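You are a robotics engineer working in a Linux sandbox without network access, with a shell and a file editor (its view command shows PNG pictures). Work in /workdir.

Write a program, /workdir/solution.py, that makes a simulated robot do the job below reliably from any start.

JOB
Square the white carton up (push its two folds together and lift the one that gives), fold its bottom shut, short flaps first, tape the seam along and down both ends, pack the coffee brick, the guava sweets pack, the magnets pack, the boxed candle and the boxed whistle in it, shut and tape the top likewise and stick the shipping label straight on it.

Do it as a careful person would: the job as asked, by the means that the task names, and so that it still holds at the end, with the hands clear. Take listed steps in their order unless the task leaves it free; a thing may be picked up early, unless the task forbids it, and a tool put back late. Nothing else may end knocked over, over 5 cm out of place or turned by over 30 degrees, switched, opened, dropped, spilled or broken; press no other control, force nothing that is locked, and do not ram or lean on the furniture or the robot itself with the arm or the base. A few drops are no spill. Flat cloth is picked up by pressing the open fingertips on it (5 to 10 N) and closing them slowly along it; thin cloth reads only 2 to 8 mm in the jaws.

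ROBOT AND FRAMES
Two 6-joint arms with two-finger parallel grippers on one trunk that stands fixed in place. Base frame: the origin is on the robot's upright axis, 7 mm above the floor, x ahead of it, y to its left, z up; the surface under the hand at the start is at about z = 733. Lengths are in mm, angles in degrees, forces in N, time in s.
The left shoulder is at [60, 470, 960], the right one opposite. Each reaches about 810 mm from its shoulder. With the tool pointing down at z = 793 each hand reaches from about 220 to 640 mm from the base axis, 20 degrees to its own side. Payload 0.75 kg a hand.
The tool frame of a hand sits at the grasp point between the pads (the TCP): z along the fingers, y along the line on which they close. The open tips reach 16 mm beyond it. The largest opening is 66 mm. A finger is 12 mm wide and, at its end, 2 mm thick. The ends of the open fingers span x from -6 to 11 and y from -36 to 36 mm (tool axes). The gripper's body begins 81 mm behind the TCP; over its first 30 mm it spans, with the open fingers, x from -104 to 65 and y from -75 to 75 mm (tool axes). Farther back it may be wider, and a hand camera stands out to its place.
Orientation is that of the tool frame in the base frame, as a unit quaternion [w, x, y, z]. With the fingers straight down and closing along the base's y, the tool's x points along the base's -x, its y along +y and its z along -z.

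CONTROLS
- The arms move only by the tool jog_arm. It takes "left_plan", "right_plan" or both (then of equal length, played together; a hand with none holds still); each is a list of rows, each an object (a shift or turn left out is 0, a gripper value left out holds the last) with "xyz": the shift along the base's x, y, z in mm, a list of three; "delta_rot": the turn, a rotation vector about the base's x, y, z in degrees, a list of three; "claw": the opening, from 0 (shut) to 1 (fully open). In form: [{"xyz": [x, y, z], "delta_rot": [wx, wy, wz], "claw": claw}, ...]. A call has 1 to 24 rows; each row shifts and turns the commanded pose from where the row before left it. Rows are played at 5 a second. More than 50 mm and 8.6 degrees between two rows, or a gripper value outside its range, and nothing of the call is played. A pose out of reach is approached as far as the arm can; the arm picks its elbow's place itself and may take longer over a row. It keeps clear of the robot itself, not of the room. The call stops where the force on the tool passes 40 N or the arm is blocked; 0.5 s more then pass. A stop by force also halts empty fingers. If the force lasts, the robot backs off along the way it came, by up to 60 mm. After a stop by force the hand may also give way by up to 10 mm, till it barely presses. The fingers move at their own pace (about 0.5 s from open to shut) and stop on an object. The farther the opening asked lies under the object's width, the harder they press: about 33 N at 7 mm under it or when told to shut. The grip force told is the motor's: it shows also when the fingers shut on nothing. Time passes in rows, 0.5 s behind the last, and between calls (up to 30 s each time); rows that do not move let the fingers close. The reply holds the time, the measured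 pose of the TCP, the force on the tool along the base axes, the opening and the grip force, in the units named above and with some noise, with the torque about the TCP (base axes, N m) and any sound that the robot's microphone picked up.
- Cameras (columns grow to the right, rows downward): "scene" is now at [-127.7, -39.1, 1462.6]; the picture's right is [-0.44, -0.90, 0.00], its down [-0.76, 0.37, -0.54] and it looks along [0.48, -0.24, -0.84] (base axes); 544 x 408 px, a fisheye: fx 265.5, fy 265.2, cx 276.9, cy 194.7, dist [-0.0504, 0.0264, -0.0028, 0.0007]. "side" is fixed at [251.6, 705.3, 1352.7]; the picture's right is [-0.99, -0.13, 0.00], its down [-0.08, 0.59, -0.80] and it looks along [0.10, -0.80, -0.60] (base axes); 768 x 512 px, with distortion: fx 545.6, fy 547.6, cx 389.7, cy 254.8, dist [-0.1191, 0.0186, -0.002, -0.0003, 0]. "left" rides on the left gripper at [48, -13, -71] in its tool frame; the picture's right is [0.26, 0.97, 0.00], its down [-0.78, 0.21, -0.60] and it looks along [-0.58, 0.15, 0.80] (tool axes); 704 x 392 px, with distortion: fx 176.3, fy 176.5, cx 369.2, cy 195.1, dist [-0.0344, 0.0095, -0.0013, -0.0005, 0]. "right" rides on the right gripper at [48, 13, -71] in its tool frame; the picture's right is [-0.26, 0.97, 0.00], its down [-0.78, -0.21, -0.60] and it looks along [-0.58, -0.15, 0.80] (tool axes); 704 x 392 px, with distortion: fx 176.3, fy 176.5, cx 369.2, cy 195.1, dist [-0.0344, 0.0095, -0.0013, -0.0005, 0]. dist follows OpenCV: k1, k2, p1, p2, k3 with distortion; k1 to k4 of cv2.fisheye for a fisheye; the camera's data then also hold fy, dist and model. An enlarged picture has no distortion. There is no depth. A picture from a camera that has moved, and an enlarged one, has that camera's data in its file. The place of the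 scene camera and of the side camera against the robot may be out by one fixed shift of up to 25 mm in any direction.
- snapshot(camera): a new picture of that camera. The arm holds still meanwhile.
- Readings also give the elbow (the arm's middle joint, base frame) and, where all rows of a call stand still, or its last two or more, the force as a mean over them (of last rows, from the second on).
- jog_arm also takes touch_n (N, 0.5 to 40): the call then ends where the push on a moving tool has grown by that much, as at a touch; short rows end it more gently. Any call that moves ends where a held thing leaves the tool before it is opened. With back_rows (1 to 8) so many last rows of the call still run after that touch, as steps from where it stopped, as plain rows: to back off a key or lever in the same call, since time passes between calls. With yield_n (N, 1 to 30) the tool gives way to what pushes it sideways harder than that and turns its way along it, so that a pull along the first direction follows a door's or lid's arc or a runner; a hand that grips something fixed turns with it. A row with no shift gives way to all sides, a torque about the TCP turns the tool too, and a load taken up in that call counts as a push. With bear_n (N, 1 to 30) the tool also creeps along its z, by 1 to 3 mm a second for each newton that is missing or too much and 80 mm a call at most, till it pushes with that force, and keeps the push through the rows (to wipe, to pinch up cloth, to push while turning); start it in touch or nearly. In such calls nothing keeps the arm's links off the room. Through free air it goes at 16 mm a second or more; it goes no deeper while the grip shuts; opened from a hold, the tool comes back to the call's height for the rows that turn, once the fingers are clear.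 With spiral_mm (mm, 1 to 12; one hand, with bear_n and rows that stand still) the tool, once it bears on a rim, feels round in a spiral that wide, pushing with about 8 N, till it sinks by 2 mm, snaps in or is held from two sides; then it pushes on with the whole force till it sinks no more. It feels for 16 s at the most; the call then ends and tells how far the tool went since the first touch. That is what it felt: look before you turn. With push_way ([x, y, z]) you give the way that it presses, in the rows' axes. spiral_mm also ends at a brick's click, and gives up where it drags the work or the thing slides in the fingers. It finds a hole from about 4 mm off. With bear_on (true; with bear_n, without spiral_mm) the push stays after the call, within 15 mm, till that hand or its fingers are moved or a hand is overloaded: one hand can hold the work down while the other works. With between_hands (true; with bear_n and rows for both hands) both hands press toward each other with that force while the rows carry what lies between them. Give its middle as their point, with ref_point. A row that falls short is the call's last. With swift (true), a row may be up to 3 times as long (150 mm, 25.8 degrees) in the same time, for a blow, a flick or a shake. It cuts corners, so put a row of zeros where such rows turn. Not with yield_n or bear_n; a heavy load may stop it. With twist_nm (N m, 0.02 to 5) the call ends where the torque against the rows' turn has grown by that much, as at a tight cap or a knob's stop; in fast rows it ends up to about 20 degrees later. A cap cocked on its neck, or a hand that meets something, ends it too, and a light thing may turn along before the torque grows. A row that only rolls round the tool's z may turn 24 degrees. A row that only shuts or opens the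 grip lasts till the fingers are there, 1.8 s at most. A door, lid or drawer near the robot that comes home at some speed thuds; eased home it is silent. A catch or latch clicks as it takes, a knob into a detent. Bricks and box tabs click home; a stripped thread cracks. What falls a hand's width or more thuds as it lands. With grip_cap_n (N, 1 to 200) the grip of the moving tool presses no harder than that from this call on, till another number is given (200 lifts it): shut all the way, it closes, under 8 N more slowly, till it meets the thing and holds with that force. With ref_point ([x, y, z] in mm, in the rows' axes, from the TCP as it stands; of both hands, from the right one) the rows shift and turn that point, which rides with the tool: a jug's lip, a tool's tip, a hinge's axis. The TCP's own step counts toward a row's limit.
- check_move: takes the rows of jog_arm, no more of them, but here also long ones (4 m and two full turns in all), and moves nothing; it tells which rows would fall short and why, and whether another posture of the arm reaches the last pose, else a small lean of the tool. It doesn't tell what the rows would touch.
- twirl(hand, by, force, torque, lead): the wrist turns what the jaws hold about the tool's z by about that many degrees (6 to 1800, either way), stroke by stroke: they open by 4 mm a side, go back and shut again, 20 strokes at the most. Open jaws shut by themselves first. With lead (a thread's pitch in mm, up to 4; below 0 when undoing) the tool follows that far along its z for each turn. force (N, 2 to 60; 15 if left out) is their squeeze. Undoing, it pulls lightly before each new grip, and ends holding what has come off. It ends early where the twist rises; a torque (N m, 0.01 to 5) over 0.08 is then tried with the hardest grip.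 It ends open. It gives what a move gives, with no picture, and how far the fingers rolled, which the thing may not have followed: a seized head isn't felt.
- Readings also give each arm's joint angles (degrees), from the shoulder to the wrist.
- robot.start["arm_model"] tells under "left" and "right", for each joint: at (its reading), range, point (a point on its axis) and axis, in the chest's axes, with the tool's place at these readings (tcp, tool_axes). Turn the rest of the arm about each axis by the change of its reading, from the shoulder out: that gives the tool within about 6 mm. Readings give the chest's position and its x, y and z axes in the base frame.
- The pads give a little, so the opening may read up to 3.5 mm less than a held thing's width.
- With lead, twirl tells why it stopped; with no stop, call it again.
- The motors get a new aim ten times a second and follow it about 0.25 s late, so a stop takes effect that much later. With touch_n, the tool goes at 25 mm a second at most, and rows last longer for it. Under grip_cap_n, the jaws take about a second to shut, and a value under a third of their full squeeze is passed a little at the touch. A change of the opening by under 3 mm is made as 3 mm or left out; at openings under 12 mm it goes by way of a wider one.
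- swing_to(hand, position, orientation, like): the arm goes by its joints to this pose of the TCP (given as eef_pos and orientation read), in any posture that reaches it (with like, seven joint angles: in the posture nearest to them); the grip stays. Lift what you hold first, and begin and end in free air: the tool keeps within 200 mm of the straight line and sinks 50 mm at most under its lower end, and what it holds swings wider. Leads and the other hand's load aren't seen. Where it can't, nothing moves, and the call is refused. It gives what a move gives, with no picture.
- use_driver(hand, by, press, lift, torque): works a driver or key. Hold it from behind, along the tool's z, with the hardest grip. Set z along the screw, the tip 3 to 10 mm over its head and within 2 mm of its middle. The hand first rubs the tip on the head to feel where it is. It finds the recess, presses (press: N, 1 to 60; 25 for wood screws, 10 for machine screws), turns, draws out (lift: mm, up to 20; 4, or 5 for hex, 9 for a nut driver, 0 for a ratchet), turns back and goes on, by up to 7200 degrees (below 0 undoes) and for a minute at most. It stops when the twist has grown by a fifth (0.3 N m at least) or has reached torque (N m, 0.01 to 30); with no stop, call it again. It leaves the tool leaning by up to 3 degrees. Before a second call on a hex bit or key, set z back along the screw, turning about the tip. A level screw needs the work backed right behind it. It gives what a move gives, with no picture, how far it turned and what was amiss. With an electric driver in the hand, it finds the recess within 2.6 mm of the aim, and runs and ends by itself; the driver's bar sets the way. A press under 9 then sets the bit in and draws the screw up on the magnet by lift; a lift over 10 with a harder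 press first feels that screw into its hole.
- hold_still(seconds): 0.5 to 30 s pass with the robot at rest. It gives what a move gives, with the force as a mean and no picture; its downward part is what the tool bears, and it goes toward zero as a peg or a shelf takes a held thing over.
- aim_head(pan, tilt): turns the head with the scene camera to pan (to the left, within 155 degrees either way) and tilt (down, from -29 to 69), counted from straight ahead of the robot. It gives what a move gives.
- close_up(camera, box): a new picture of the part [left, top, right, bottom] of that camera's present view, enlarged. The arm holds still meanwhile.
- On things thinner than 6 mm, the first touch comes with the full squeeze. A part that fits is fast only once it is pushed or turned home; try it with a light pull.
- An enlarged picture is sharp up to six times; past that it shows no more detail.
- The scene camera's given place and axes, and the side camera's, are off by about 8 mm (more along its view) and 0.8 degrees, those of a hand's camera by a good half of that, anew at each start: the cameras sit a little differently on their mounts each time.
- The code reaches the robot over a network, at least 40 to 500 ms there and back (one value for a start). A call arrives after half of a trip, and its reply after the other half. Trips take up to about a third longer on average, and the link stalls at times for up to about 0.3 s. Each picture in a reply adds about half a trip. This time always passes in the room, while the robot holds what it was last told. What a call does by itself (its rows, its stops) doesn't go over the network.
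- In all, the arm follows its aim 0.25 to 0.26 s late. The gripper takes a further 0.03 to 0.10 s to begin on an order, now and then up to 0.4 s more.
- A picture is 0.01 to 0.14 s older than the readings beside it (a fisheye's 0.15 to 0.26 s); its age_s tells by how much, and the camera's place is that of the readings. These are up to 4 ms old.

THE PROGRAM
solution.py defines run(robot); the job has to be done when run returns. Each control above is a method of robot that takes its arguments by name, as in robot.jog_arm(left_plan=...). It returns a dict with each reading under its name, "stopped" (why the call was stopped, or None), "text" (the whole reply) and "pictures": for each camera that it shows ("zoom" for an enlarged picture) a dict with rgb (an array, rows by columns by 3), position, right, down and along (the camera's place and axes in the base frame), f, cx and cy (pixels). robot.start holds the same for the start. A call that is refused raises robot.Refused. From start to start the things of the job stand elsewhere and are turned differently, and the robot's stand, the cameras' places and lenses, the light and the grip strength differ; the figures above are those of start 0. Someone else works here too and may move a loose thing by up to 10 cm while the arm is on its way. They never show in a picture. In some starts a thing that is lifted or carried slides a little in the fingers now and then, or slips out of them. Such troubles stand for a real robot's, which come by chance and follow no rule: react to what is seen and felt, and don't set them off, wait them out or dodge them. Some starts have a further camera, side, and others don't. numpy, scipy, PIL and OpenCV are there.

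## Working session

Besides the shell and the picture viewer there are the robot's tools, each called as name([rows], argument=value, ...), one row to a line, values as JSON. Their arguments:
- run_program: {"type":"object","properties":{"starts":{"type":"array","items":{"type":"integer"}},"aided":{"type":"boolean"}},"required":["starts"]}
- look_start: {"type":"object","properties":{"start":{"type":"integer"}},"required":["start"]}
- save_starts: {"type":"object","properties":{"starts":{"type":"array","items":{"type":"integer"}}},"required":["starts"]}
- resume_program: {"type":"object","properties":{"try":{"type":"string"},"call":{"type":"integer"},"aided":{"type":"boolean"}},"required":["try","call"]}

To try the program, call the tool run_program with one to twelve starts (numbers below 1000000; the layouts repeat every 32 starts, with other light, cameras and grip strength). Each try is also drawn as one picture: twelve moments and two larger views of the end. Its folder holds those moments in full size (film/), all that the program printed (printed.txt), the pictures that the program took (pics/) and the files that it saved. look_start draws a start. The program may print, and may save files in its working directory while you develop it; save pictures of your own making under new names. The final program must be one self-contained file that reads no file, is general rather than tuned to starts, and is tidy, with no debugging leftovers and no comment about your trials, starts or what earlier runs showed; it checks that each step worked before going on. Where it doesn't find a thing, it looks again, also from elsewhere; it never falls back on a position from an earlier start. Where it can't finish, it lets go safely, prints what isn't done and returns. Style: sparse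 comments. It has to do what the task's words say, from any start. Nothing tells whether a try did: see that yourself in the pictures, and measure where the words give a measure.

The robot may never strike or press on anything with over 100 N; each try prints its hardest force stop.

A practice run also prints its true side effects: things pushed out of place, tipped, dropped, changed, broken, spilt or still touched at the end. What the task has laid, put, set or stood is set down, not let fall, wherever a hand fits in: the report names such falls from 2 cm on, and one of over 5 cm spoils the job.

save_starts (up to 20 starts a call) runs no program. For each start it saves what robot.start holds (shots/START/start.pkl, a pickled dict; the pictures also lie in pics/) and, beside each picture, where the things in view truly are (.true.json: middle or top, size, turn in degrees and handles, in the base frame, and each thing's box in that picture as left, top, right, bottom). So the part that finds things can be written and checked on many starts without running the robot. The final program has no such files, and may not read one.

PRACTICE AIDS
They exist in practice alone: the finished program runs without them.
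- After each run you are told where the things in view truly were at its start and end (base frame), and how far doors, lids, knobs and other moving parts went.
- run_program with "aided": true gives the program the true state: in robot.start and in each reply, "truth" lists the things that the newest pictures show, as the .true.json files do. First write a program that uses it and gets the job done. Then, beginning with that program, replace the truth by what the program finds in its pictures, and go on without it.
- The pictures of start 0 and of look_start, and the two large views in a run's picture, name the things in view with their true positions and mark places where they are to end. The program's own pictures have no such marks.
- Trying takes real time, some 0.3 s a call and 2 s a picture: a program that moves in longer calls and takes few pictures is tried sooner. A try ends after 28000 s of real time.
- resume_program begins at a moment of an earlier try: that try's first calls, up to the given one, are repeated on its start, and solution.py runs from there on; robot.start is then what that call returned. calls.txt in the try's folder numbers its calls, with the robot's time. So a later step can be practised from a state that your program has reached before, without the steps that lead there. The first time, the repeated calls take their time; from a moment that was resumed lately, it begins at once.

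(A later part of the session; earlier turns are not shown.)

```bash
cd /workdir && cat src/a_geometry.py src/b_arm.py src/e_room.py
```

```text
"""Square up, tape, pack, close and label a carton with two soft arms. Units: mm, degrees, N."""
import itertools
from contextlib import suppress
from functools import partial

import cv2
import numpy as np
from scipy.ndimage import map_coordinates
from scipy.optimize import least_squares
from scipy.spatial.transform import Rotation

# ---------------------------------------------------------------- geometry

X, Y, Z = np.eye(3)
DOWN = np.diag([-1.0, 1.0, -1.0])
norm = np.linalg.norm


class Failed(Exception):
    pass


def succeeds(action):
    with suppress(Failed):
        action()
        return True
    return False


def vec(*values):
    return np.array(values, float)


def unit(v):
    return np.asarray(v, float) / norm(v)


def sin(a):
    return np.sin(np.radians(a))


def cos(a):
    return np.cos(np.radians(a))


def atan2(y, x):
    return np.degrees(np.arctan2(y, x))


def acos(c):
    return np.degrees(np.arccos(np.clip(c, -1, 1)))


def wrap(a, period=360):
    return (a + period / 2) % period - period / 2


def turning(i, j, a):
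    """Turns axis i toward axis j, by one angle or by each of an array."""
    R = np.zeros(np.shape(a) + (3, 3))
    R[..., i, i] = R[..., j, j] = cos(a)
    R[..., j, i] = sin(a)
    R[..., i, j] = -R[..., j, i]
    R[..., 3 - i - j, 3 - i - j] = 1
    return R


rx, ry, rz = partial(turning, 1, 2), partial(turning, 2, 0), partial(turning, 0, 1)


def rot(w):
    return cv2.Rodrigues(np.radians(np.asarray(w, float)))[0]


def rotvec(R):
    return np.degrees(cv2.Rodrigues(np.ascontiguousarray(R))[0][:, 0])


def pose(p=(0, 0, 0), R=None):
    T = np.eye(4)
    T[:3, 3] = p
    if R is not None:
        T[:3, :3] = R
    return T


def inv(T):
    return pose(-T[:3, :3].T @ T[:3, 3], T[:3, :3].T)


def apply(T, points):
    return np.asarray(points, float) @ T[:3, :3].T + T[:3, 3]


def shifted(T, d):
    return pose(T[:3, 3] + d, T[:3, :3])


def nudged(T, x):
    return pose(T[:3, 3] + x[:3], rot(x[3:6]) @ T[:3, :3])


def offset(A, B):
    """The shift and turn that nudge pose A to pose B."""
    return np.r_[B[:3, 3] - A[:3, 3], rotvec(B[:3, :3] @ A[:3, :3].T)]


def axes(z, y):
    z = unit(z)
    x = unit(np.cross(y, z))
    return np.stack([x, np.cross(z, x), z], 1)


def heading(v):
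    return atan2(v[1], v[0])


def between(A, B, step=25.0, turn=5.0):
    d = offset(A, B)
    n = int(max(norm(d[:3]) / step, norm(d[3:]) / turn)) + 1
    return [nudged(A, d * (i + 1) / n) for i in range(n)]


def through(poses, step=25.0, turn=5.0):
    return [T for A, B in zip(poses, poses[1:]) for T in between(A, B, step, turn)]


def box_corners(size):
    return np.array(list(itertools.product((-0.5, 0.5), repeat=3))) * size
# ---------------------------------------------------------------- arms

ELBOW = vec(59.55, 0, 300)
UPPER_ARM, FOREARM, HAND = norm(ELBOW), 300.0, 199.7
REACH = 594.0
JOINT_MIN = vec(-170, -100, 28, -171, -101, -171)
JOINT_MAX = vec(170, 67, 174, 171, 122, 171)
DEAD_BAND = vec(0.16, 0.97, 0.42, 0.12, 0.2, 0.15)
STIFFNESS = vec(2.5, 4.5, 4.0, 1.2, 1.5, 0.4)  # N m per degree
TIP = 16.0
OPENING = 66.0


class Arm:
    """Kinematics of one arm. Poses and joints are true ones; the motors read them `error` short."""

    held = np.zeros((0, 4))
    opening = OPENING
    strain = 0
    bends = (1, -1)

    def __init__(self, name, reply):
        self.name = name
        self.side = 1 if name == "left" else -1
        self.shoulder = vec(60, 470 * self.side, 960)
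        self.error = np.zeros(6)
        self.mount = np.zeros(6)
        self.lean = np.zeros(6)
        self.load = None
        self.read(reply)
        self.command = self.forward(self.q + self.sag(self.q))
        self.aim = self.q

    def read(self, reply):
        w, x, y, z = reply[self.name + "_orientation"]
        self.read_pose = pose(reply[self.name + "_eef_pos"], Rotation.from_quat([x, y, z, w]).as_matrix())
        q = np.delete(reply[self.name + "_joint angles"], 2)
        J = self.jacobian(q)[:3]
        miss = self.read_pose[:3, 3] - self.forward(q)[:3, 3]
        self.read_q = q + J.T @ np.linalg.solve(J @ J.T + np.eye(3), miss)
        self.width = reply[self.name + "_gripper_width"]
        self.force = np.array(reply[self.name + "_force"])

    @property
    def q(self):
        return self.read_q + self.error

    @property
    def pose(self):
        return self.forward(self.q)

    @property
    def target(self):
        return self.forward(self.aim)

    def chain(self, q):
        s, q = -self.side, np.transpose(q)
        waist = rz(s * q[0])
        elbow = self.shoulder + waist @ ry(q[1]) @ ELBOW
        forearm = waist @ ry(q[1] + q[2]) @ rz(s * q[3])
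        wrist = elbow + FOREARM * forearm[..., 2]
        T = np.zeros(q.shape[1:] + (4, 4)) + np.eye(4)
        T[..., :3, :3] = forearm @ ry(q[4]) @ rz(s * q[5])
        T[..., :3, 3] = wrist + HAND * T[..., :3, 2]
        return waist, elbow, forearm, wrist, T

    def forward(self, q):
        return self.chain(q)[4]

    def jacobian(self, q):
        """Shift (mm) and turn (degrees) of the tool for one degree of each joint."""
        waist, elbow, forearm, wrist, T = self.chain(q)
        s = -self.side
        about = np.array([s * Z, waist[:, 1], waist[:, 1], s * forearm[:, 2], forearm[:, 1], s * T[:3, 2]])
        levers = T[:3, 3] - np.array([self.shoulder, self.shoulder, elbow, wrist, wrist, wrist])
        return np.c_[np.radians(np.cross(about, levers)), about].T

    def joints(self, poses, bend):
        """Joints for poses with the wrist bent one way, or None if one is out of reach."""
        s, T = -self.side, np.array(poses)
        w = T[:, :3, 3] - HAND * T[:, :3, 2] - self.shoulder
        d = norm(w, axis=1)
        if d.max() > REACH:
            return None
        slope = acos(w[:, 2] / d)
        lift = acos((UPPER_ARM**2 + d * d - FOREARM**2) / (2 * UPPER_ARM * d))
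        drop = acos((FOREARM**2 + d * d - UPPER_ARM**2) / (2 * FOREARM * d))
        shoulder = slope - lift - atan2(ELBOW[0], ELBOW[2])
        M = np.moveaxis(ry(-slope - drop) @ rz(-heading(w.T)) @ T[:, :3, :3], 0, 2)
        q = np.stack([s * heading(w.T), shoulder, slope + drop - shoulder, s * atan2(bend * M[1, 2], bend * M[0, 2]),
                      bend * acos(M[2, 2]), s * atan2(bend * M[2, 1], -bend * M[2, 0])], 1)
        return q if self.allows(q) else None

    def allows(self, q):
        return np.all((q - self.error > JOINT_MIN) & (q - self.error < JOINT_MAX))

    def postures(self, T):
        """A hand that holds something keeps the bend of its wrist."""
        bends = [np.sign(self.aim[4])] if len(self.held) else self.bends
        return [q[0] for q in (self.joints([T], bend) for bend in bends) if q is not None]

    def track(self, poses, q=None):
        """Joints along a path of poses, or None where the arm cannot follow it."""
        q = self.aim if q is None else q
        path = self.joints(poses, np.sign(q[4]))
        if path is None or np.abs(np.diff(path, axis=0, prepend=[q])).max() > 40 or np.abs(path[:, 4]).min() < 6:
            return None
        return path

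    def sag(self, q):
        """How far the joints have to be sent on to bear the arm's own weight."""
        waist, elbow, _, wrist, T = self.chain(q)
        out = np.diff([self.shoulder, elbow, wrist, T[:3, 3]], axis=0) @ waist[:, 0] / 300
        lift = self.jacobian(q)[2]
        return vec(0, out @ [-0.9, -0.8, -0.15], out @ [0, -0.35, -0.2], 0.125 * lift[3], 0.065 * lift[4],
                   -0.25 * self.side * T[2, 1])

    def give(self, q, force, point=(0, 0, 0)):
        """How far the joints yield to a force that acts at a point of the tool."""
        lever = self.forward(q)[:3, :3] @ point
        J = self.jacobian(q)
        return (np.degrees(J[:3]).T @ force + J[3:].T @ np.cross(lever, force)) / 1000 / STIFFNESS

    def order(self, q, push):
        """The pose to command so that the joints come to q in spite of friction, load and push."""
        strain = np.zeros(6)
        if self.load is not None:
            strain += self.give(q, self.load[0] * Z, self.load[1])
        if push is not None:
            strain += self.give(q, push[:3], push[3:])
        self.lean = np.clip(self.lean + (q + strain - self.aim - self.strain) / (0.1 if push is None else 0.2), -1, 1)
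        self.aim, self.strain = q, strain
        return self.forward(q - self.error + self.sag(q) + strain + DEAD_BAND * self.lean)

    def learn(self, gain=0.7):
        """A miss in free air tells that the robot's commanded pose is not quite where it is taken to be."""
        self.command = nudged(self.command, gain * offset(self.target, self.pose))


class Stroke:
    """Joints for each row of a move, with the opening (mm) and the push (force, tool point) to go with them."""

    def __init__(self, arm, joints, width=None, push=None):
        if joints is None:
            raise Failed(f"the {arm.name} arm does not reach")
        self.arm, self.joints = arm, list(joints)
        self.widths = None if width is None else np.broadcast_to(width, len(self.joints))
        self.pushes = None if push is None else np.broadcast_to(push, (len(self.joints), 6))

    def order(self, i):
        i = min(i, len(self.joints) - 1)
        T = self.arm.order(self.joints[i], None if self.pushes is None else self.pushes[i])
        return T, None if self.widths is None else self.widths[i]


def stroke(arm, poses, width=None, push=None):
    return Stroke(arm, arm.track(poses), width, push)


def pushing(force, point=(0, 0, TIP)):
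    return np.r_[force, point]


class Body:
    """The robot with its two arms and its cameras."""

    def __init__(self, robot):
        self.robot = robot
        self.left, self.right = self.arms = Arm("left", robot.start), Arm("right", robot.start)
        self.head_error, self.balance = np.zeros(6), {}
        self.views = {name: Picture(data) for name, data in robot.start["pictures"].items()}
        self.on_tool = {arm.name: inv(arm.read_pose) @ self.views[arm.name].pose for arm in self.arms}

    def other(self, arm):
        return self.right if arm is self.left else self.left

    def call(self, control, **arguments):
        reply = getattr(self.robot, control)(**arguments)
        if "left_eef_pos" in reply:
            for arm in self.arms:
                arm.read(reply)
        return reply

    def move(self, control, arms, **arguments):
        try:
            reply = self.call(control, **arguments)
            trouble = reply["stopped"] or "out of reach" * ("out of reach" in reply["text"])
        except self.robot.Refused as refusal:
            trouble = f"refused: {refusal}"
        if trouble:
            for arm in arms:
                arm.command, arm.aim = arm.read_pose, arm.q
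            raise Failed(f"a move was {trouble}")
        return reply

    def play(self, *strokes, learn=True, **options):
        """Plays strokes together and returns the sounds heard."""
        orders, heard = [], ""
        last = [s.arm.command for s in strokes]
        for i in range(max(len(s.joints) for s in strokes)):
            goals = [s.order(i) for s in strokes]
            steps = [offset(A, B) for A, (B, _) in zip(last, goals)]
            n = int(max(max(norm(d[:3]) / 48, norm(d[3:]) / 8.4) for d in steps)) + 1
            orders += [[(nudged(A, d * (k + 1) / n), w) for A, d, (_, w) in zip(last, steps, goals)] for k in range(n)]
            last = [B for B, _ in goals]
        orders.append(orders[-1])
        for first in range(0, len(orders), 24):
            plans = {s.arm.name + "_plan": [self.row(s.arm, *both[k]) for both in orders[first:first + 24]]
                     for k, s in enumerate(strokes)}
            reply = self.move("jog_arm", [s.arm for s in strokes], **plans, **options)
            heard += "".join(line for line in reply["text"].splitlines() if line.startswith("heard"))
        for s in strokes:
            if learn and s.pushes is None:
                s.arm.learn()
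        return heard

    @staticmethod
    def row(arm, T, width):
        d = offset(arm.command, T)
        arm.command = T
        row = {"xyz": d[:3].tolist(), "delta_rot": d[3:].tolist()}
        if width is not None:
            arm.opening = width
            row["claw"] = float(np.clip(width / OPENING, 0, 1))
        return row

    def swing(self, arm, q):
        """Takes the wrist through its straight position, which rows cannot do."""
        T = arm.command = arm.order(q, None)
        x, y, z, w = Rotation.from_matrix(T[:3, :3]).as_quat()
        self.move("swing_to", [arm], hand=arm.name, position=T[:3, 3].tolist(), orientation=[w, x, y, z],
                  like=np.insert(q - arm.error, 2, 0).tolist())

    def settle(self, *arms, within=1.5, tries=4):
        for _ in range(tries):
            off = [a for a in arms if norm(offset(a.pose, a.target) * [1, 1, 1, 2, 2, 2]) > within]
            if not off:
                break
            self.play(*[Stroke(a, [a.aim]) for a in off])

    def touch_down(self, *arms):
        """Lowers hands that are just over something until they rest on it."""
        free = {a: a.force[2] for a in arms}
        for _ in range(8):
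            moving = [a for a in arms if a.force[2] < free[a] + 7 and (a.pose - a.target)[2, 3] < 3.5]
            if not moving:
                break
            self.lines(*[(a, shifted(a.target, -2 * Z)) for a in moving], learn=False)

    def line(self, arm, *poses, step=25.0, turn=5.0, width=None, push=None, **options):
        return self.play(stroke(arm, through([arm.target, *poses], step, turn), width, push), **options)

    def lines(self, *goals, step=25.0, **options):
        return self.play(*[stroke(arm, between(arm.target, T, step)) for arm, T in goals], **options)

    def grip(self, arm, width, **options):
        arm.opening = width
        rows = [{"claw": float(np.clip(width / OPENING, 0, 1))}] * 3
        self.call("jog_arm", **{arm.name + "_plan": rows}, **options)

    def placed(self, camera, picture):
        """Puts a picture's camera where it truly is."""
        if camera == "scene":
            picture.pose = nudged(picture.read_pose, self.head_error)
        else:
            arm = getattr(self, camera)
            picture.read_q = arm.read_q
            picture.pose = arm.pose @ nudged(self.on_tool[camera], arm.mount)
        return picture

    def snapshot(self, camera):
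        self.views[camera] = Picture(self.call("snapshot", camera=camera)["pictures"][camera])
        return self.placed(camera, self.views[camera].copy())

    def close_up(self, camera, points):
        """An enlarged picture that holds these points."""
        view = self.placed(camera, self.views[camera].copy())
        size = vec(*view.rgb.shape[1::-1])
        uv = np.clip(view.project(points), 0, size)
        half = np.maximum(np.ptp(uv, axis=0) / 2, size / 12)
        middle = np.clip((uv.min(0) + uv.max(0)) / 2, half, size - half)
        box = [int(v) for v in np.r_[middle - half, middle + half]]
        return self.placed(camera, Picture(self.call("close_up", camera=camera, box=box)["pictures"]["zoom"]))
# ---------------------------------------------------------------- shapes and free paths

FINGER = np.array([(3.3 - 3.3 * k + s * (2.5 + 13.5 * k), 1 + 15 * k, 14 - 64 * k, 2.2 + 8.3 * k)
                   for k in (0, 0.1, 0.22, 0.38, 0.56, 0.77, 1) for s in (-1, 1)] + [(-9, 17, -68, 12), (9, 17, -68, 12)])
PALM = np.array([(0, y, -90, 19) for y in (-62, -38, -13, 13, 38, 62)]
                + [(-12, 0, -115, 33), (-52, 0, -128, 18), (-89, 0, -119, 30), (0, 0, -160, 36), (0, 0, -200, 40)])
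LENS = np.array([(53, -13, -85, 13), (32, -8, -88, 9)])
PLATFORM = (pose([-70, 0, 803]), vec(500, 1400, 60))
ARM_BASES = [(pose([60, y, 873]), vec(180, 180, 80)) for y in (-470, 470)]


def arm_spheres(arm, q, width, bare=False):
    """Centres and radii of spheres that cover the arm, its hand and what it holds, for each row of joints."""
    _, elbow, _, wrist, T = arm.chain(np.atleast_2d(q))
    finger = FINGER + [0, width / 2, 0, 0]
    hand = np.vstack([finger, finger * [1, -1, 1, 1], PALM, LENS * [1, arm.side, 1, 1], Arm.held if bare else arm.held])
    links = np.r_[np.linspace(wrist, elbow, 8)[1:], np.linspace(elbow, arm.shoulder, 6)[1:4]].swapaxes(0, 1)
    centres = hand[:, :3] @ T[:, :3, :3].swapaxes(1, 2) + T[:, None, :3, 3]
    return np.hstack([centres, links]), np.r_[hand[:, 3], [38] * 4, [50] * 6]


def gaps(centres, radii, boxes):
    """Distance of each sphere from the nearest box (pose, size), as far as it matters."""
    points, least = centres.reshape(-1, 3), np.full(centres.size // 3, 110.0)
    for T, size in boxes:
        near = ((points - T[:3, 3]) ** 2) @ np.ones(3) < (norm(size) / 2 + 110) ** 2
        d = np.abs(T[:3, :3].T @ (points[near] - T[:3, 3]).T) - size[:, None] / 2
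        least[near] = np.minimum(least[near], norm(np.maximum(d, 0), axis=0) + np.minimum(d.max(0), 0))
    return least.reshape(centres.shape[:-1]) - radii


def lowest(boxes):
    return min(apply(T, box_corners(size))[:, 2].min() for T, size in boxes)


def gap_between(a, b):
    """The least distance of two sets of spheres, row by row."""
    squares = (a[0] ** 2).sum(2)[:, :, None] + (b[0] ** 2).sum(2)[:, None] - 2 * a[0] @ b[0].swapaxes(1, 2)
    return (np.sqrt(np.abs(squares)) - a[1][:, None] - b[1]).min((1, 2))


HALF_LENGTH, HALF_WIDTH, HALF_HEIGHT, FLAP, BOARD = 122.0, 87.0, 50.5, 86.5, 4.0


def hinge(k, end=1, skew=0):
    """Frame of a flap's hinge in the carton's (x along, z to the upper end): x out of the wall, z along the unfolded flap.

    Flaps 0 and 2 are the short ones. The carton is square at a skew of 0 and flat at 88."""
    if k % 2:
        wall = pose((2 - k) * (rz(-skew) @ vec(0, HALF_WIDTH - 2, 0) + 2 * Y), rz(90 * k))
    else:
        wall = pose((1 - k) * HALF_LENGTH * X, rz(90 * k - skew))
    return wall @ pose(R=rx(90 - 90 * end)) @ pose((HALF_HEIGHT if k % 2 else HALF_HEIGHT - BOARD) * Z)


def carton_boxes(C, upper=(0, 0, 0, 0), lower=(0, 0, 0, 0), skew=0):
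    boxes = []
    for k in range(4):
        span = 2 * (HALF_LENGTH if k % 2 else HALF_WIDTH) - BOARD
        top = hinge(k, 1, skew)
        boxes.append((C @ top @ pose(-top[2, 3] * Z), vec(BOARD, span + 2 * BOARD, 2 * top[2, 3])))
        for end, folds in ((1, upper), (-1, lower)):
            boxes.append((C @ hinge(k, end, skew) @ pose(R=ry(-folds[k])) @ pose(FLAP / 2 * Z), vec(BOARD, span, FLAP)))
    return boxes


def pointing(head, pitch, roll=0):
    """Tool axes for fingers that point along a heading and down by a pitch; unrolled, the small camera is below."""
    return rz(head) @ ry(90 + pitch) @ rz(roll)


def fingertip(point, R, y=0.0):
    return pose(point, R) @ pose([-3.3, -y, -TIP])


def backed(T, by):
    return T @ pose([0, 0, -by])


def from_above(T, height):
    return [shifted(T, height * Z), T]


def joint_distance(a, b):
    return norm((a - b) * vec(1.3, 1.3, 1.2, 0.8, 0.8, 0.7), axis=-1)


def free_path(arm, goal, boxes, other, width, margin=25.0):
    """Corners of a path by the joints that keeps clear of the boxes and of the other arm's spheres."""

    def clearance(q):
        spheres = arm_spheres(arm, q, width)
        return np.minimum(gaps(*spheres, boxes).min(1), gap_between(spheres, other) - 20)

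    def clear(a, b):
        line = np.array(joint_line(a, b, 2))
        needed = np.minimum(margin, np.min([c - 3 + joint_distance(line, end) for end, c in ends], 0))
        return all(np.all(clearance(line[::k]) > needed[::k]) for k in (8, 1))

    def near(q):
        if random.random() < 0.5:
            return q + random.normal(size=6) * vec(15, 12, 15, 30, 25, 30) + random.random() * (PARKED - q) * [0.5, 1, 1, 0, 0, 0]
        T = arm.forward(q)
        away = random.uniform(0, 130) * Z - random.uniform(0, 110) * T[:3, 2] + random.normal(size=3) * 12
        path = arm.track(between(T, shifted(T, away)), q)
        return q if path is None else path[-1]

    def straightened(path):
        corners = [path[0]]
        while len(path) > 1:
            path = path[next(i for i in range(len(path) - 1, 0, -1) if i == 1 or clear(path[0], path[i])):]
            corners.append(path[0])
        return np.array(corners)

    random = np.random.default_rng(0)
    ends = [(q, clearance(q)) for q in (arm.aim, goal)]
    if clear(arm.aim, goal):
        return [goal]
    trees, paths = ([[arm.aim]], [[goal]]), []
    for k in range(600):
        mine, theirs = trees[k % 2], trees[1 - k % 2]
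        path = mine[random.integers(len(mine))]
        q = near(path[-1])
        if arm.allows(q) and max(q[4] * np.sign(end[4]) for end, _ in ends) > 20 and clear(path[-1], q):
            mine.append(path + [q])
            nearest = sorted(theirs, key=lambda p: joint_distance(p[-1], q))[:3]
            paths += [straightened((mine[-1] + rest[::-1])[::1 - 2 * (k % 2)]) for rest in nearest if clear(q, rest[-1])][:1]
        if len(paths) > (7 if len(arm.held) else 1):
            break
    return list(min(paths, key=lambda p: joint_distance(p[1:], p[:-1]).sum())[1:]) if paths else None


def travel(body, boxes, *goals):
    """Takes arms to (arm, joints, opening) through free air, together where they do not meet."""
    for order in (goals, goals[::-1]):
        at = {a: (a.aim, a.width) for a in body.arms}
        strokes = []
        for arm, goal, width in order:
            widest = max(arm.width, width or 0)
            corners = free_path(arm, goal, boxes, arm_spheres(body.other(arm), *at[body.other(arm)]), widest)
            if corners is None:
                break
            rows = [q for a, b in zip([arm.aim] + corners, corners) for q in joint_line(a, b, 4.5 if arm.load else 6.5) + [b]]
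            late = np.linspace(-1, 2, len(rows)) > 0
            strokes.append(Stroke(arm, rows, None if width is None else np.where(late, width, arm.opening)))
            at[arm] = goal, widest
        else:
            break
    else:
        raise Failed("no free way for the " + " and ".join(g[0].name for g in goals) + " arm")
    flips = any(s.arm.aim[4] * q[4] < 0 for s in strokes for q in s.joints)
    if len(strokes) == 2 and not flips and all(
            gap_between(*[arm_spheres(s.arm, s.joints[min(i, len(s.joints) - 1)], OPENING) for s in strokes])[0] > 50
            for i in range(max(len(s.joints) for s in strokes))):
        body.play(*strokes)
        return
    for s in strokes:
        bends = [np.sign(q[4]) * (abs(q[4]) > 14 or q is s.joints[-1]) for q in s.joints]
        for bend, rows in itertools.groupby(range(len(bends)), bends.__getitem__):
            rows = list(rows)
            if bend * s.arm.aim[4] < 0:
                body.swing(s.arm, s.joints[rows[0]])
            if bend:
                body.play(Stroke(s.arm, [s.joints[i] for i in rows], None if s.widths is None else s.widths[rows]))


def entry(arm, poses):
    """Joints at the first of these poses from which the arm can follow them all, or None."""
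    path = [poses[0]] + through(poses)
    tracks = [np.array(t) for t in (arm.track(path, q) for q in arm.postures(poses[0])) if t is not None]

    def cost(t):
        return joint_distance(t[0], arm.aim) + 20 * max(0, np.abs(t[:, [3, 5]]).max() - 155)

    return min(tracks, key=cost)[0] if tracks else None


def ease(arm, joints, boxes, width, others=(), touching=()):
    """Scores a path: clear of boxes, the other arm's spheres, the joints' limits and the straight wrist.

    The fingertips may meet the `touching` boxes."""
    some = joints[np.unique(np.linspace(0, len(joints) - 1, 9).astype(int))]
    centres, radii = arm_spheres(arm, some, width)
    clear = min(15, gaps(centres, radii, boxes).min(), gaps(centres[:, radii > 8], radii[radii > 8], touching).min(),
                *[gap_between((centres, radii), other).min() - 5 for other in others])
    if gaps(centres, radii, [PLATFORM]).min() < 30:  # the robot keeps off its platform by the motors' readings
        clear = min(clear, gaps(*arm_spheres(arm, some - arm.error, width, bare=True), [PLATFORM]).min() + 2)
    read = joints - arm.error
    room = np.minimum(read - JOINT_MIN - [0, 0, 5, 0, 0, 0], JOINT_MAX - read).min()
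    straight = np.abs(joints[:, 4]).min()
    return (clear + 0.6 * min(room - 12, 0) + 0.6 * min(straight - 22, 0) - 3 * (joints[0, 4] * arm.aim[4] < 0)
            - 0.01 * joint_distance(joints[0], arm.aim))


def ranked(arm, plan, choices, *surroundings, **more):
    """Score, arguments and first joints of each way to follow the poses that plan() gives, the easiest first."""
    found = []
    for choice in itertools.product(*choices):
        poses = plan(*choice)
        for q in arm.postures(poses[0]):
            joints = arm.track([poses[0]] + through(poses, 50, 12), q)
            if joints is not None:
                found.append((ease(arm, joints, *surroundings, **more), choice, q))
    return sorted(found, key=lambda f: -f[0])


def easiest(arm, plan, choices, *surroundings, enough=np.inf):
    """Of ways that are easy enough, the one with the smallest arguments is taken."""
    found = ranked(arm, plan, choices, *surroundings)
    if not found:
        raise Failed(f"the {arm.name} arm does not reach")
    score, choice, q = max(found, key=lambda way: (min(way[0], enough), -norm(way[1])))
    log("easiest", arm.name, choice, score, ii(q), worst(arm, arm.track(plan(*choice)[:1] + through(plan(*choice), 50, 12), q), *surroundings[:2]))
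    return choice, q
```

```bash
cd /workdir && cat src/f_fit.py src/g_sight.py src/m_job.py
```

```text
# ---------------------------------------------------------------- fitting shapes to pictures

WOOD = vec(1.32, 1, 0.73)
HUES = {"red": (3.5, 8, 0.4), "pink": (335, 19, 0.28), "blue": (212, 25, 0.3), "green": (135, 40, 0.3), "yellow": (52, 14, 0.42),
        "wood": (28, 9, 0.28), "tape": (25, 9, 0.68), "brown": (26, 16, 0.4)}


def ramp(value, width):
    return np.clip(0.5 + value / width, 0, 1)


def likeness(rgb, colour):
    """From 0 to 1, for colours balanced so that the table's wood is WOOD."""
    h, s, v = np.moveaxis(cv2.cvtColor(np.float32(rgb), cv2.COLOR_RGB2HSV), -1, 0)
    if colour in HUES:
        hue, within, least = HUES[colour]
        h = h + 30 * (s - 0.55) * (colour == "yellow")  # in shade only its saturation tells yellow from wood
        return ramp(within - np.abs(wrap(h - hue)), 5) * ramp(s - least, 0.12) * ramp(v - 0.14, 0.08)
    if colour == "table":
        return np.maximum(likeness(rgb, "wood"), likeness(rgb, "grey") / 2)
    if colour == "not wood":
        return 1 - likeness(rgb, "wood") * (1 - likeness(rgb, "tape"))
    return {"grey": ramp(0.3 - s, 0.2) * ramp(v - 0.4, 0.3), "white": ramp(0.2 - s, 0.15) * ramp(v - 1, 0.4),
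            "black": ramp(0.75 - v - 0.7 * s, 0.25)}[colour]


class Solid:
    """A prism over a convex outline, with its edges cut into short pieces."""

    def __init__(self, outline, low, high, colour, piece=16.0):
        outline = np.float32(outline)
        outline = np.c_[cv2.convexHull(outline)[:, 0], np.zeros(len(cv2.convexHull(outline)))]
        following = np.roll(outline, -1, 0)
        outward = np.cross(following - outline, Z)
        outward /= norm(outward, axis=1)[:, None]
        self.colour = colour
        self.normals, self.levels = np.r_[outward, [Z, -Z]], np.r_[(outward * outline).sum(1), high, -low]
        edges = [(a + z * Z, b + z * Z) for z in (low, high) for a, b in zip(outline, following)]
        edges += [(a + low * Z, a + high * Z) for a in outline]
        cuts = [np.linspace(a, b, int(np.ceil(norm(b - a) / piece)) + 1) for a, b in edges if norm(b - a) > 5]
        self.pieces = np.concatenate([np.stack([c[:-1], c[1:]], 1) for c in cuts])

    def hit(self, T, eye, rays):
        """How far along each ray it is met, and on which face."""
        slopes = rays @ (T[:3, :3] @ self.normals.T) + 1e-9
        t = (self.levels - self.normals @ apply(inv(T), eye)) / slopes
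        entering = np.where(slopes < 0, t, -np.inf)
        first = entering.max(-1)
        return np.where((first > 0) & (first <= np.where(slopes > 0, t, np.inf).min(-1)), first, 9.0), entering.argmax(-1)


def block(size, colour, middle=(0, 0, 0), piece=16.0):
    corners = box_corners(size) + middle
    return Solid(corners[::2, :2], corners[0, 2], corners[1, 2], colour, piece)


def circle(x, y, radius, corners=24):
    return np.array([(x + radius * cos(a), y + radius * sin(a)) for a in np.arange(corners) * 360 / corners])


def edge_evidence(picture, solids, poses, reach):
    """The pieces of edge in view (solid, place on it, normal in the picture), how well each shows at each offset, and its weight.

    Pieces that fall together in the picture share their weight."""
    owner = np.concatenate([[k] * len(s.pieces) for k, s in enumerate(solids)])
    local = np.concatenate([s.pieces for s in solids])
    ends = np.concatenate([apply(T, s.pieces) for s, T in zip(solids, poses)])
    rays = ends.mean(1) - picture.eye
    uv = picture.project(ends)
    keep = (norm(uv[:, 1] - uv[:, 0], axis=1) > 3) & np.all((uv > 4) & (uv < vec(*picture.rgb.shape[1::-1]) - 5), (1, 2))
    keep &= ~picture.hidden(ends.mean(1))
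    for s, T in zip(solids, poses):
        keep[keep] = s.hit(T, picture.eye, rays[keep])[0] > 1 - 1.5 / norm(rays[keep], axis=1)
    owner, local, ends, rays, uv = [a[keep] for a in (owner, local, ends, rays, uv)]
    across = np.cross(ends[:, 1] - ends[:, 0], rays)
    across *= 0.8 / norm(across, axis=1)[:, None]
    depth, face = np.swapaxes([s.hit(T, picture.eye, np.stack([rays - across, rays + across])) for s, T in zip(solids, poses)], 0, 1)
    front = depth.argmin(0)
    faces = np.concatenate([s.normals @ T[:3, :3].T for s, T in zip(solids, poses)])
    facing = faces[np.cumsum([0] + [len(s.normals) for s in solids])[front] + np.take_along_axis(face, front[None], 0)[0].astype(int)]
    depth = depth.min(0)
    colours = np.where(depth < 9, np.array([s.colour for s in solids])[front], "")
    step = ((depth[0, :, None] * (rays - across) - depth[1, :, None] * (rays + across)) * facing[0]).sum(1)
    keep = (colours[0] != colours[1]) | ((facing[0] * facing[1]).sum(1) < 0.85) | (np.abs(step) > 2.5)
    if not keep.any():
        return None
    normal = (uv[:, 1] - uv[:, 0])[:, ::-1] * [1, -1]
    normal *= (np.sign((normal * (picture.project(ends[:, 0] + across) - uv[:, 0])).sum(1)) / norm(normal, axis=1))[:, None]
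    along = np.linspace(uv[keep, 0], uv[keep, 1], 7)[1:-1, :, None] + normal[keep, None] * np.arange(-reach - 5, reach + 6)[:, None]
    strips = np.mean([cv2.remap(picture.balanced, np.float32(a), None, cv2.INTER_LINEAR, borderMode=cv2.BORDER_REPLICATE) for a in along], 0)
    light = np.log(strips + 0.15)
    contrast = norm(light[:, 6:-4] - light[:, 4:-6], axis=2)
    evidence = contrast / (contrast + 0.25)
    for colour in set(colours.ravel()) - {""}:
        sums = np.cumsum(likeness(strips, colour), 1)
        rise = (sums[:, 9:-1] - sums[:, 5:-5] - sums[:, 4:-6] + sums[:, :-10]) / 4
        evidence += 0.7 * np.maximum(rise * (1.0 * (colours[1, keep] == colour) - (colours[0, keep] == colour))[:, None], -0.2)
    normal, middle, length = normal[keep], uv[keep].mean(1), norm(uv[keep, 1] - uv[keep, 0], axis=1)
    apart = middle[:, None] - middle
    together = (np.abs((apart * normal).sum(2)) < 5) & (norm(apart, axis=2) < length / 2 + 1) & (np.abs(normal @ normal.T) > 0.95)
    return owner[keep], local[keep].mean(1), normal, np.float32(evidence), 1 / together.sum(0)


def fit(pictures, solids, model, spread):
    """The values, near 0 by their spread, for which model() poses the solids as the pictures show them.

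    Returns them with the number of pieces of edge that bear them out, and the number in view."""
    random = np.random.default_rng(0)
    spread = vec(*spread)
    x = np.zeros(len(spread))
    for width, reach, smooth in ((1, 60, 2.5), (0.4, 24, 1.5), (0.12, 8, 0.7)):
        poses = np.array([model(spread * (x + d)) for d in np.r_[[0 * x], 0.01 * np.eye(len(x))]])
        slopes, rows, weights = [], [], []
        for picture in pictures:
            seen = edge_evidence(picture, solids, poses[0], reach)
            if seen:
                owner, local, normal, evidence, weight = seen
                uv = picture.project(np.einsum("knij,nj->kni", poses[:, owner, :3], np.c_[local, np.ones(len(local))]))
                slopes.append(((uv[1:] - uv[0]) * normal).sum(2) / 0.01)
                rows.append(evidence)
                weights += list(weight)
        if not rows:
            return spread * x, 0, 0
        slopes, rows = np.hstack(slopes), np.vstack(rows)

        def read(rows, steps):
            columns = np.float32(steps @ slopes + reach)
            return cv2.remap(rows, columns, 0 * columns + np.arange(len(rows), dtype=np.float32), cv2.INTER_LINEAR)

        best, steps = 0 * x, width * random.normal(size=(1500, len(x)))
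        for k in range(9):
            scores = read(cv2.GaussianBlur(rows, (31, 1), smooth * max(2 - k / 3, 1)), steps).sum(1) - 0.5 * ((x + steps) ** 2).sum(1)
            elite = steps[np.argsort(-scores)[:40]]
            best, (a, b, c) = elite[0], elite[random.integers(40, size=(3, 400))]
            steps = np.r_[elite, [0 * x], a + (0.6 * (b - c) + 0.03 * width * random.normal(size=a.shape)) * (random.random(a.shape) < 0.8)]
        x, found = x + best, read(cv2.dilate(rows, np.ones((1, 3))), best[None])[0]
    inner = [(0.8 * s.pieces + 0.2 * s.pieces.mean((0, 1)), T) for s, T in zip(solids, model(spread * x)) if s.colour == solids[0].colour]
    shown, seen = colour_at(pictures, np.concatenate([apply(T, points) for points, T in inner]), solids[0].colour)
    return spread * x, (found > 0.55) @ weights * (shown.sum() >= 0.2 * seen.sum()), sum(weights)


def colour_at(pictures, points, colour):
    """For a grid of points, in how many pictures each has this colour, and in how many it is in view."""
    sights = [p.sample(points, np.dstack([likeness(p.balanced, colour), np.ones(p.rgb.shape[:2], np.float32)]))
              * ~p.hidden(points)[..., None] for p in pictures]
    return np.moveaxis(np.sum(sights, 0), 2, 0)


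def candidates(pictures, plan, outlines, turns, count=1, allowed=True, share=0.08):
    """The poses on a plan at which the outlines best cover their colours, and little around them does."""
    half = int(max(norm(outline, axis=1).max() for outline in outlines.values()) / plan.cell) + 6
    scores = np.zeros((len(turns), *plan.points.shape[:2]), np.float32)
    for colour, outline in outlines.items():
        shown, seen = colour_at(pictures, plan.points, colour)
        signs = np.float32((shown * allowed - share * seen) / np.maximum(seen, 1))
        for score, turn in zip(scores, turns):
            corners = np.int32(np.round(outline @ rz(turn)[:2, :2].T / plan.cell + half))
            pattern = cv2.fillConvexPoly(np.zeros((2 * half + 1,) * 2, np.float32), cv2.convexHull(corners[:, ::-1].copy()), 1)
            kernel = (1.7 * pattern - 0.7 * cv2.dilate(pattern, np.ones((9, 9)))) / pattern.sum()
            score += cv2.filter2D(signs, -1, kernel, borderType=cv2.BORDER_CONSTANT)
    score, found = np.where(allowed, scores.max(0), -1), []
    for _ in range(count):
        cell = np.unravel_index(score.argmax(), score.shape)
        found.append(pose(plan.points[cell], rz(turns[scores.argmax(0)[cell]])))
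        cv2.circle(score, cell[::-1], half // 2 + 4, -1, -1)
    return found
# ---------------------------------------------------------------- finding the things

TABLE = vec(750, 1210)
THINGS = {"coffee brick": ((100, 55, 36), "red"), "guava sweets pack": ((100, 50, 30), "pink"), "boxed candle": ((85, 40, 38), "yellow"),
          "boxed whistle": ((60, 45, 34), "green"), "magnets pack": ((70, 50, 24), "blue")}
GUN_SOLIDS = [block((127, 20.5, 31), "red", (-88, -17, 29), 11), Solid(circle(36, 8, 54.5), 5, 54, "tape"),
              Solid(circle(36, 8, 37.5), 53, 54.3, "red"), Solid(circle(141, -52, 12, 10), 54, 58, "black"),
              Solid([*circle(141, -52, 12.5, 10), (75, -25), (80, 0)], 5, 53, "tape")]
GUN_SPAN = box_corners([370, 170, 90]) + 29 * Z
LABEL_SOLIDS = [block((114, 76, 0.4), "white", piece=12)]
CARTON_SOLIDS = [block(size, "grey", piece=28) for _, size in carton_boxes(np.eye(4))]


def rectangle(size, middle=(0, 0)):
    return box_corners([*size[:2], 0])[::2, :2] + middle


def fit_pose(pictures, T, solids, spread, pivot=np.eye(4)):
    """The pose near T of a rigid thing; the spread is that of shifts and turns along the axes of its pivot."""
    def model(x):
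        return [T @ pivot @ nudged(np.eye(4), x) @ inv(pivot)] * len(solids)
    x, found, seen = fit(pictures, solids, model, spread)
    return model(x)[0], found, seen


def on_table(shift, turn):
    return shift, shift, 0.7, 0.2, 0.2, turn


def merit(fit):
    *_, found, seen = fit
    return found - 0.45 * seen


best_fit = partial(max, key=merit)


def sure(found, seen, least):
    return found >= max(least, 0.52 * seen)


def find_platform(pictures):
    """The arms' platform ends where its even grey gives way to the table."""
    T, size = PLATFORM
    across = np.arange(-20, 21)
    points = apply(T, size / 2 * [1, 0, 1]) + across[:, None, None] * X + np.arange(-300, 301, 4)[:, None] * Y
    changes = sum(np.abs(np.diff(np.float32(p.sample(points)), axis=0)).sum((1, 2)) for p in pictures)
    return shifted(T, across[changes.argmax()] * X), size


def find_table(picture, height):
    """Pose and size of the table's top."""
    plan = Plan(height, (0, -1000), (1100, 800), 8.0)
    T, = candidates([picture], plan, {"table": rectangle(TABLE)}, range(-30, 31), share=0.5)
    shown, seen = colour_at([picture], plan.points, "table")
    local, limits = apply(inv(T), plan.points)[..., :2], np.array([-TABLE / 2, TABLE / 2])

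    def score(limits):
        return ((shown - seen / 2) * ramp(np.minimum(local - limits[0], limits[1] - local).min(2), plan.cell)).sum()

    for edge in np.eye(4).reshape(4, 2, 2):
        limits = max((limits + edge * d for d in sorted(range(-96, 97, 4), key=abs)), key=score)
    return T @ pose([*limits.mean(0), 0]), limits[1] - limits[0]


def find_leaflet(picture, top):
    """The box of the instructions that lean at the back of the table, if they are seen."""
    lean, size = pose(133 * Z, ry(27)), vec(4, 420, 297)
    refine = partial(fit_pose, [picture], solids=[block(size, "grey", piece=24)], pivot=inv(lean))
    T = best_fit(refine(top @ pose([x, y, 0]) @ lean, spread=on_table(35, 3)) for x in (110, 170, 230) for y in range(-350, 351, 70))[0]
    T, found, seen = refine(T, spread=on_table(10, 3))
    log("leaflet", found, seen, ii(apply(inv(top), T[:3, 3])))
    return [(T, size + 12)] if found > max(20, 0.75 * seen) else []


def lying(C):
    return abs(C[2, 2]) < 0.5


def skewed(C, skew, to):
    return C @ ground_frame(np.eye(4), skew) @ inv(ground_frame(np.eye(4), to)) if lying(C) else C


def seated(height, C, skew, upper, lower):
    """The state of a carton that rests at this height. Its upper end is the one that faces up or the robot."""
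    if C[2, 2] < C[2, 1]:
        C, skew, upper, lower = C @ pose(R=rx(180)), -skew, lower[[0, 3, 2, 1]], 45 * np.round(upper[[0, 3, 2, 1]] / 45)
    return shifted(C, (height - lowest(carton_boxes(C, 0 * upper, lower, skew))) * Z), skew, upper, lower


def fit_carton(pictures, C, skew, upper, lower, shift=14, turn=4, bend=6):
    """Pose, skew and folds of the carton on the table near these."""
    def state(x):
        return nudged(skewed(C, skew, skew + x[3]), vec(*x[:2], 0, 0, 0, x[2])), skew + x[3], upper + x[4:]

    def model(x):
        T, skew, upper = state(x)
        return [T for T, _ in carton_boxes(T, upper, lower, skew)]

    loose = np.where((upper > 15) & (np.abs(upper - 90) > 3), bend, 1.0) if skew < 80 else [0.1] * 4
    x, found, seen = fit(pictures, CARTON_SOLIDS, model, [shift, shift, turn, 0.1 if skew > 85 else bend if lying(C) else 1.5, *loose])
    return *state(x), lower, found, seen


def fit_flaps(pictures, C, skew, upper, lower):
    """As fit_carton, for flaps that may stand at any angle."""
    best = fit_carton(pictures, *fit_carton(pictures, C, skew, upper, lower)[:4])
    for k, proof in ((1, 6), (3, 3), (0, 3), (2, 3)) if best[1] < 45 else ():
        if k % 2 or best[2][1::2].max() < 25:
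            other = best_fit(fit_carton(pictures, *best[:2], np.where(np.arange(4) == k, fold, best[2]), lower, bend=12)
                             for fold in (0, 45, 90 if k % 2 else 95))
            best = other if merit(other) > merit(best) + proof else best
    return best


def search_carton(pictures, C, skew, upper, lower):
    """As fit_flaps, for a carton that has been pushed about, has toppled or has sunk together."""
    table = lowest(carton_boxes(C, 0 * upper, lower, skew))
    states = [seated(table, C @ pose(R=rx(roll)), skew, upper, lower) for roll in (0, 90, -90) if abs(skew) < 15 or not roll]
    if lying(C) and upper[1] < 30:
        states += [(skewed(C, skew, to), to, upper * (to < 45), lower) for to in (FLAT, 60, 30, 4) if abs(to - skew) > 5]
    for reach, step, turns in (50, 50, [0]), (180, 60, (-40, -20, 0, 20, 40)):
        moves = itertools.product(*[range(-reach, reach + 1, step)] * 2, [0], [0], [0], turns)
        fits = sorted((fit_carton(pictures, nudged(T, move), *shape, 25, 10, 10) for move in moves for T, *shape in states), key=merit)
        best = fit_flaps(pictures, *best_fit(fit_carton(pictures, *rough[:4]) for rough in fits[-6:])[:4])
        if best[4] > 0.66 * best[5]:
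            break
    return best
# ---------------------------------------------------------------- what is known of the work


class Job:
    def __init__(self, body, table):
        self.body, self.table = body, table
        self.top = self.carton = self.gun = self.gun_home = self.label = self.label_grip = self.carried = None
        self.skew, self.upper, self.lower = FLAT, np.zeros(4), np.zeros(4)
        self.things, self.packed, self.places = {}, {}, {}
        self.platform, self.leaflet, self.overview = PLATFORM, [], []
        self.tape_laid = self.label_laid = False

    @property
    def lid(self):
        """The frame of the shut upper face: x to the left end, y toward the robot."""
        return self.carton @ pose([0, 0, HALF_HEIGHT + BOARD / 2])

    @property
    def gun_held(self):
        return any(arm.load for arm in self.body.arms)

    def furniture(self):
        return [(pose([600, 0, self.table - 50]), vec(1200, 2000, 100)), self.platform, *ARM_BASES]

    def fixtures(self, *without):
        boxes = list(self.leaflet)
        if self.label is not None and "label" not in without:
            boxes.append((self.label @ pose([14, 0, -37]), vec(144, 120, 76)))
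        if self.gun is not None and not self.gun_held and "tape gun" not in without:
            boxes += [(self.gun @ pose(middle), vec(*size)) for middle, size in GUN_BOXES]
        return boxes

    def room(self, *without):
        boxes = self.furniture() + self.fixtures(*without) + [box for name, box in self.things.items() if name not in without]
        if self.carton is not None and "carton" not in without:
            boxes += carton_boxes(self.carton, self.upper, self.lower, self.skew)
        return boxes

    def inland(self, points):
        """How far these points lie within the table's edge."""
        return (self.top[1] / 2 - np.abs(apply(inv(self.top[0]), points)[..., :2])).min(-1)

    def fly(self, *goals, without=()):
        """Takes arms to (arm, joints or the poses to follow next, opening) through free air."""
        goals = [(arm, entry(arm, to) if isinstance(to, list) else to, width) for arm, to, width in goals]
        for arm, q, _ in goals:
            if q is None:
                raise Failed(f"the {arm.name} arm does not reach")
        self.overview = []
        travel(self.body, self.room(*without), *goals)

    def park(self, *arms):
        away = [(arm, PARKED, OPENING) for arm in arms or self.body.arms if joint_distance(arm.aim, PARKED) > 10 and not len(arm.held)]
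        if away:
            self.fly(*away)

    def look(self, camera, name=None, points=None):
        """A picture, enlarged around the points if they are far, with all that may hide the named thing in it."""
        body = self.body
        wide = points is None or camera != "scene" and norm(points.mean(0) - getattr(body, camera).pose[:3, 3]) < 180
        picture = body.snapshot(camera) if wide else body.close_up(camera, points)
        picture.balanced = np.float32(picture.rgb * body.balance[camera])
        centres, radii = zip(*[arm_spheres(arm, arm.q, arm.width, bare=True) for arm in body.arms])
        picture.spheres = np.hstack(centres)[0], np.hstack(radii)
        picture.boxes = [(self.platform[0], self.platform[1] + 4)] + (self.room(name)[2:] if name else [])
        return picture

    def whole_table(self):
        self.overview = self.overview or [self.look("scene", None, part + self.table * Z) for part in TABLE_PARTS]
        return self.overview

    def likely(self, name, height, outlines, turns, pictures):
        plan = Plan(self.table + height, cell=4.0)
        free = np.minimum(self.inland(plan.points) + 25, gaps(plan.points, 0, self.fixtures(name))) > 12
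        return candidates(pictures, plan, outlines, turns, 3, free)

    def seek(self, name, span, refine, expected, guesses=None, hands=()):
        """What refine(pictures, pose) finds at the expected pose, or else at one of the guesses for the whole table."""
        def closely(poses, cameras, least):
            for T in poses:
                *state, found, seen = refine([self.look(camera, name, apply(T, span)) for camera in cameras], T)
                if sure(found, seen, least):
                    return state

        state = expected is not None and closely([expected], ["scene"] + [arm.name for arm in hands], 14)
        for cameras in ["scene"], ["scene", "left", "right"]:
            if guesses and not state:
                self.park()
                poses = guesses(self.whole_table() + [self.look(camera) for camera in cameras[1:]])
                state = closely(poses + [expected] * (expected is not None), cameras, 23)
        if not state:
            raise Failed(f"the {name} is not to be seen")
        return state

    def see_carton(self, *hands, anywhere=False, by=fit_carton):
        def refine(pictures, C):
            return by(pictures, C, *shape)

        def guesses(pictures):
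            if self.carton is None:
                outline = {"white": rectangle((414, 270))}
                return [T @ pose(R=rx(-90)) for T in self.likely("carton", 7, outline, range(45, 136, 5), pictures)]
            C, *shape[:], _, _ = search_carton(pictures, self.carton, self.skew, self.upper, self.lower)
            return [C]

        if self.carton is not None:
            self.carton, self.skew, self.upper, self.lower = seated(self.table, self.carton, self.skew, self.upper, self.lower)
        shape = [self.skew, self.upper, self.lower]
        boxes = carton_boxes(np.eye(4), self.upper, self.lower, self.skew)
        if anywhere or by is not fit_carton:
            boxes += carton_boxes(np.eye(4), skew=50 * anywhere)
        span = np.vstack([apply(T, box_corners(size + 50)) for T, size in boxes])
        self.carton, self.skew, self.upper, self.lower = self.seek("carton", span, refine, self.carton, anywhere and guesses, hands)
        return self.carton

    def see_gun(self, *hands, anywhere=False):
        def guesses(pictures):
            parts = {"red": rectangle((136, 40), (-88, -17)), "not wood": circle(36, 8, 64)}
            return [shifted(T, -32 * Z) for T in self.likely("tape gun", 32, parts, range(0, 360, 10), pictures)]

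        refine = partial(fit_pose, solids=GUN_SOLIDS, spread=on_table(12, 6))
        self.gun, = self.seek("tape gun", GUN_SPAN, refine, self.gun, anywhere and guesses, hands)
        return self.gun

    def see_label(self, *hands, anywhere=False):
        def guesses(pictures):
            feeder = {"black": rectangle((200, 140))}
            return [T @ pose([-20, 0, 37]) for T in self.likely("label", 38, feeder, range(-60, 61, 10), pictures)]

        refine = partial(fit_pose, solids=LABEL_SOLIDS, spread=on_table(14, 10))
        self.label, = self.seek("label", box_corners([220, 190, 0]), refine, self.label, anywhere and guesses, hands)
        return self.label

    def see_thing(self, name, *hands, anywhere=False):
        size, colour = vec(*THINGS[name][0]), THINGS[name][1]
        place, known = self.things.get(name, (None, size))

        def refine(pictures, T):
            sides = [size] + [size[[0, 2, 1]]] * int(size[1] > size[2] + 5)
            lies = itertools.product(sides, (0, -35, 35, 90)) if anywhere else [(known, 0)]
            return best_fit((size, *fit_pose(pictures, self.resting(T @ pose(R=rz(turn)), size), [block(size, colour, piece=12)],
                                             on_table(10, 14))) for size, turn in lies)

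        guesses = partial(self.likely, name, size[2] / 2, {colour: rectangle(size + 20)}, range(0, 180, 15))
        self.things[name] = tuple(self.seek(name, box_corners([180, 180, 40]), refine, place, anywhere and guesses, hands)[::-1])
        return self.things[name]

    def on_flat_carton(self, T, margin=0):
        return self.skew > 75 and np.all(np.abs(apply(inv(self.carton), T[:3, 3]))[::2] + margin < [207, 135])

    def resting(self, T, size):
        return pose([*T[:2, 3], self.table + 11 * self.on_flat_carton(T) + size[2] / 2], T[:3, :3])

    def see_held(self, name, arm, grip):
        """The grip that the hand truly has on a thing."""
        size = self.things[name][1]
        askew = np.clip(3 * (arm.width - size[1]), 1.5, 14)
        refine = partial(fit_pose, solids=[block(size, THINGS[name][1], piece=12)], spread=(7, 1.5, 6, askew, 12, askew), pivot=grip)
        T, = self.seek(name, box_corners(size + 70), refine, arm.pose @ inv(grip), hands=[arm])
        return inv(T) @ arm.pose

    def see_held_gun(self, arm, grip, sags=(0,)):
        def refine(pictures, T):
            pivot = grip @ pose([3.5, 0, 6.6])
            return best_fit(fit_pose(pictures, T @ pivot @ pose(R=ry(-sag)) @ inv(pivot), GUN_SOLIDS, (6, 6, 6, 3, 6, 4), pivot)
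                            for sag in sags)

        T, = self.seek("tape gun", GUN_SPAN, refine, arm.pose @ inv(grip))
        return inv(T) @ arm.pose

    def see_held_label(self):
        """Finds the grip on the label as it will be once that lies flat."""
        pinch, right, grip = pose(LABEL_PINCH), self.body.right, self.label_grip

        def refine(pictures, hanging):
            def model(x, droop=LABEL_DROOP):
                return [right.pose @ inv(grip) @ pinch @ pose(x[:3], rz(x[3]) @ ry(droop + x[4]) @ rx(x[5])) @ inv(pinch)]
            x, found, seen = fit(pictures, LABEL_SOLIDS, model, (5, 10, 2, 8, 8, 2))
            return model(x * [1, 1, 0, 1, 0, 0], 0)[0], found, seen

        T, = self.seek("label", box_corners([170, 150, 70]) - 35 * Z, refine, right.pose @ inv(grip))
        self.label_grip = inv(T) @ right.pose
        return self.label_grip

    def see_stuck_label(self):
        refine = partial(fit_pose, solids=LABEL_SOLIDS, spread=on_table(10, 8))
        T, = self.seek("label", box_corners([220, 190, 0]), refine, self.lid @ pose(LABEL_SPOT + Z))
        return inv(self.lid) @ T

    def survey(self):
        wide = self.look("scene")
        self.platform = find_platform(self.whole_table())
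        self.top = find_table(wide, self.table)
        self.leaflet = find_leaflet(wide, self.top[0])
        for see in self.sightings():
            see(anywhere=True)
        self.gun_home = self.gun

    def sightings(self):
        yield partial(self.see_carton, by=fit_flaps)
        if self.label_grip is None:
            yield self.see_label
        if not self.gun_held:
            yield self.see_gun
        yield from [partial(self.see_thing, name) for name in THINGS if name not in self.packed]

    def look_round(self):
        """What is hidden is taken to lie where it was last seen."""
        for see in self.sightings():
            with suppress(Failed):
                see(anywhere=True)
```

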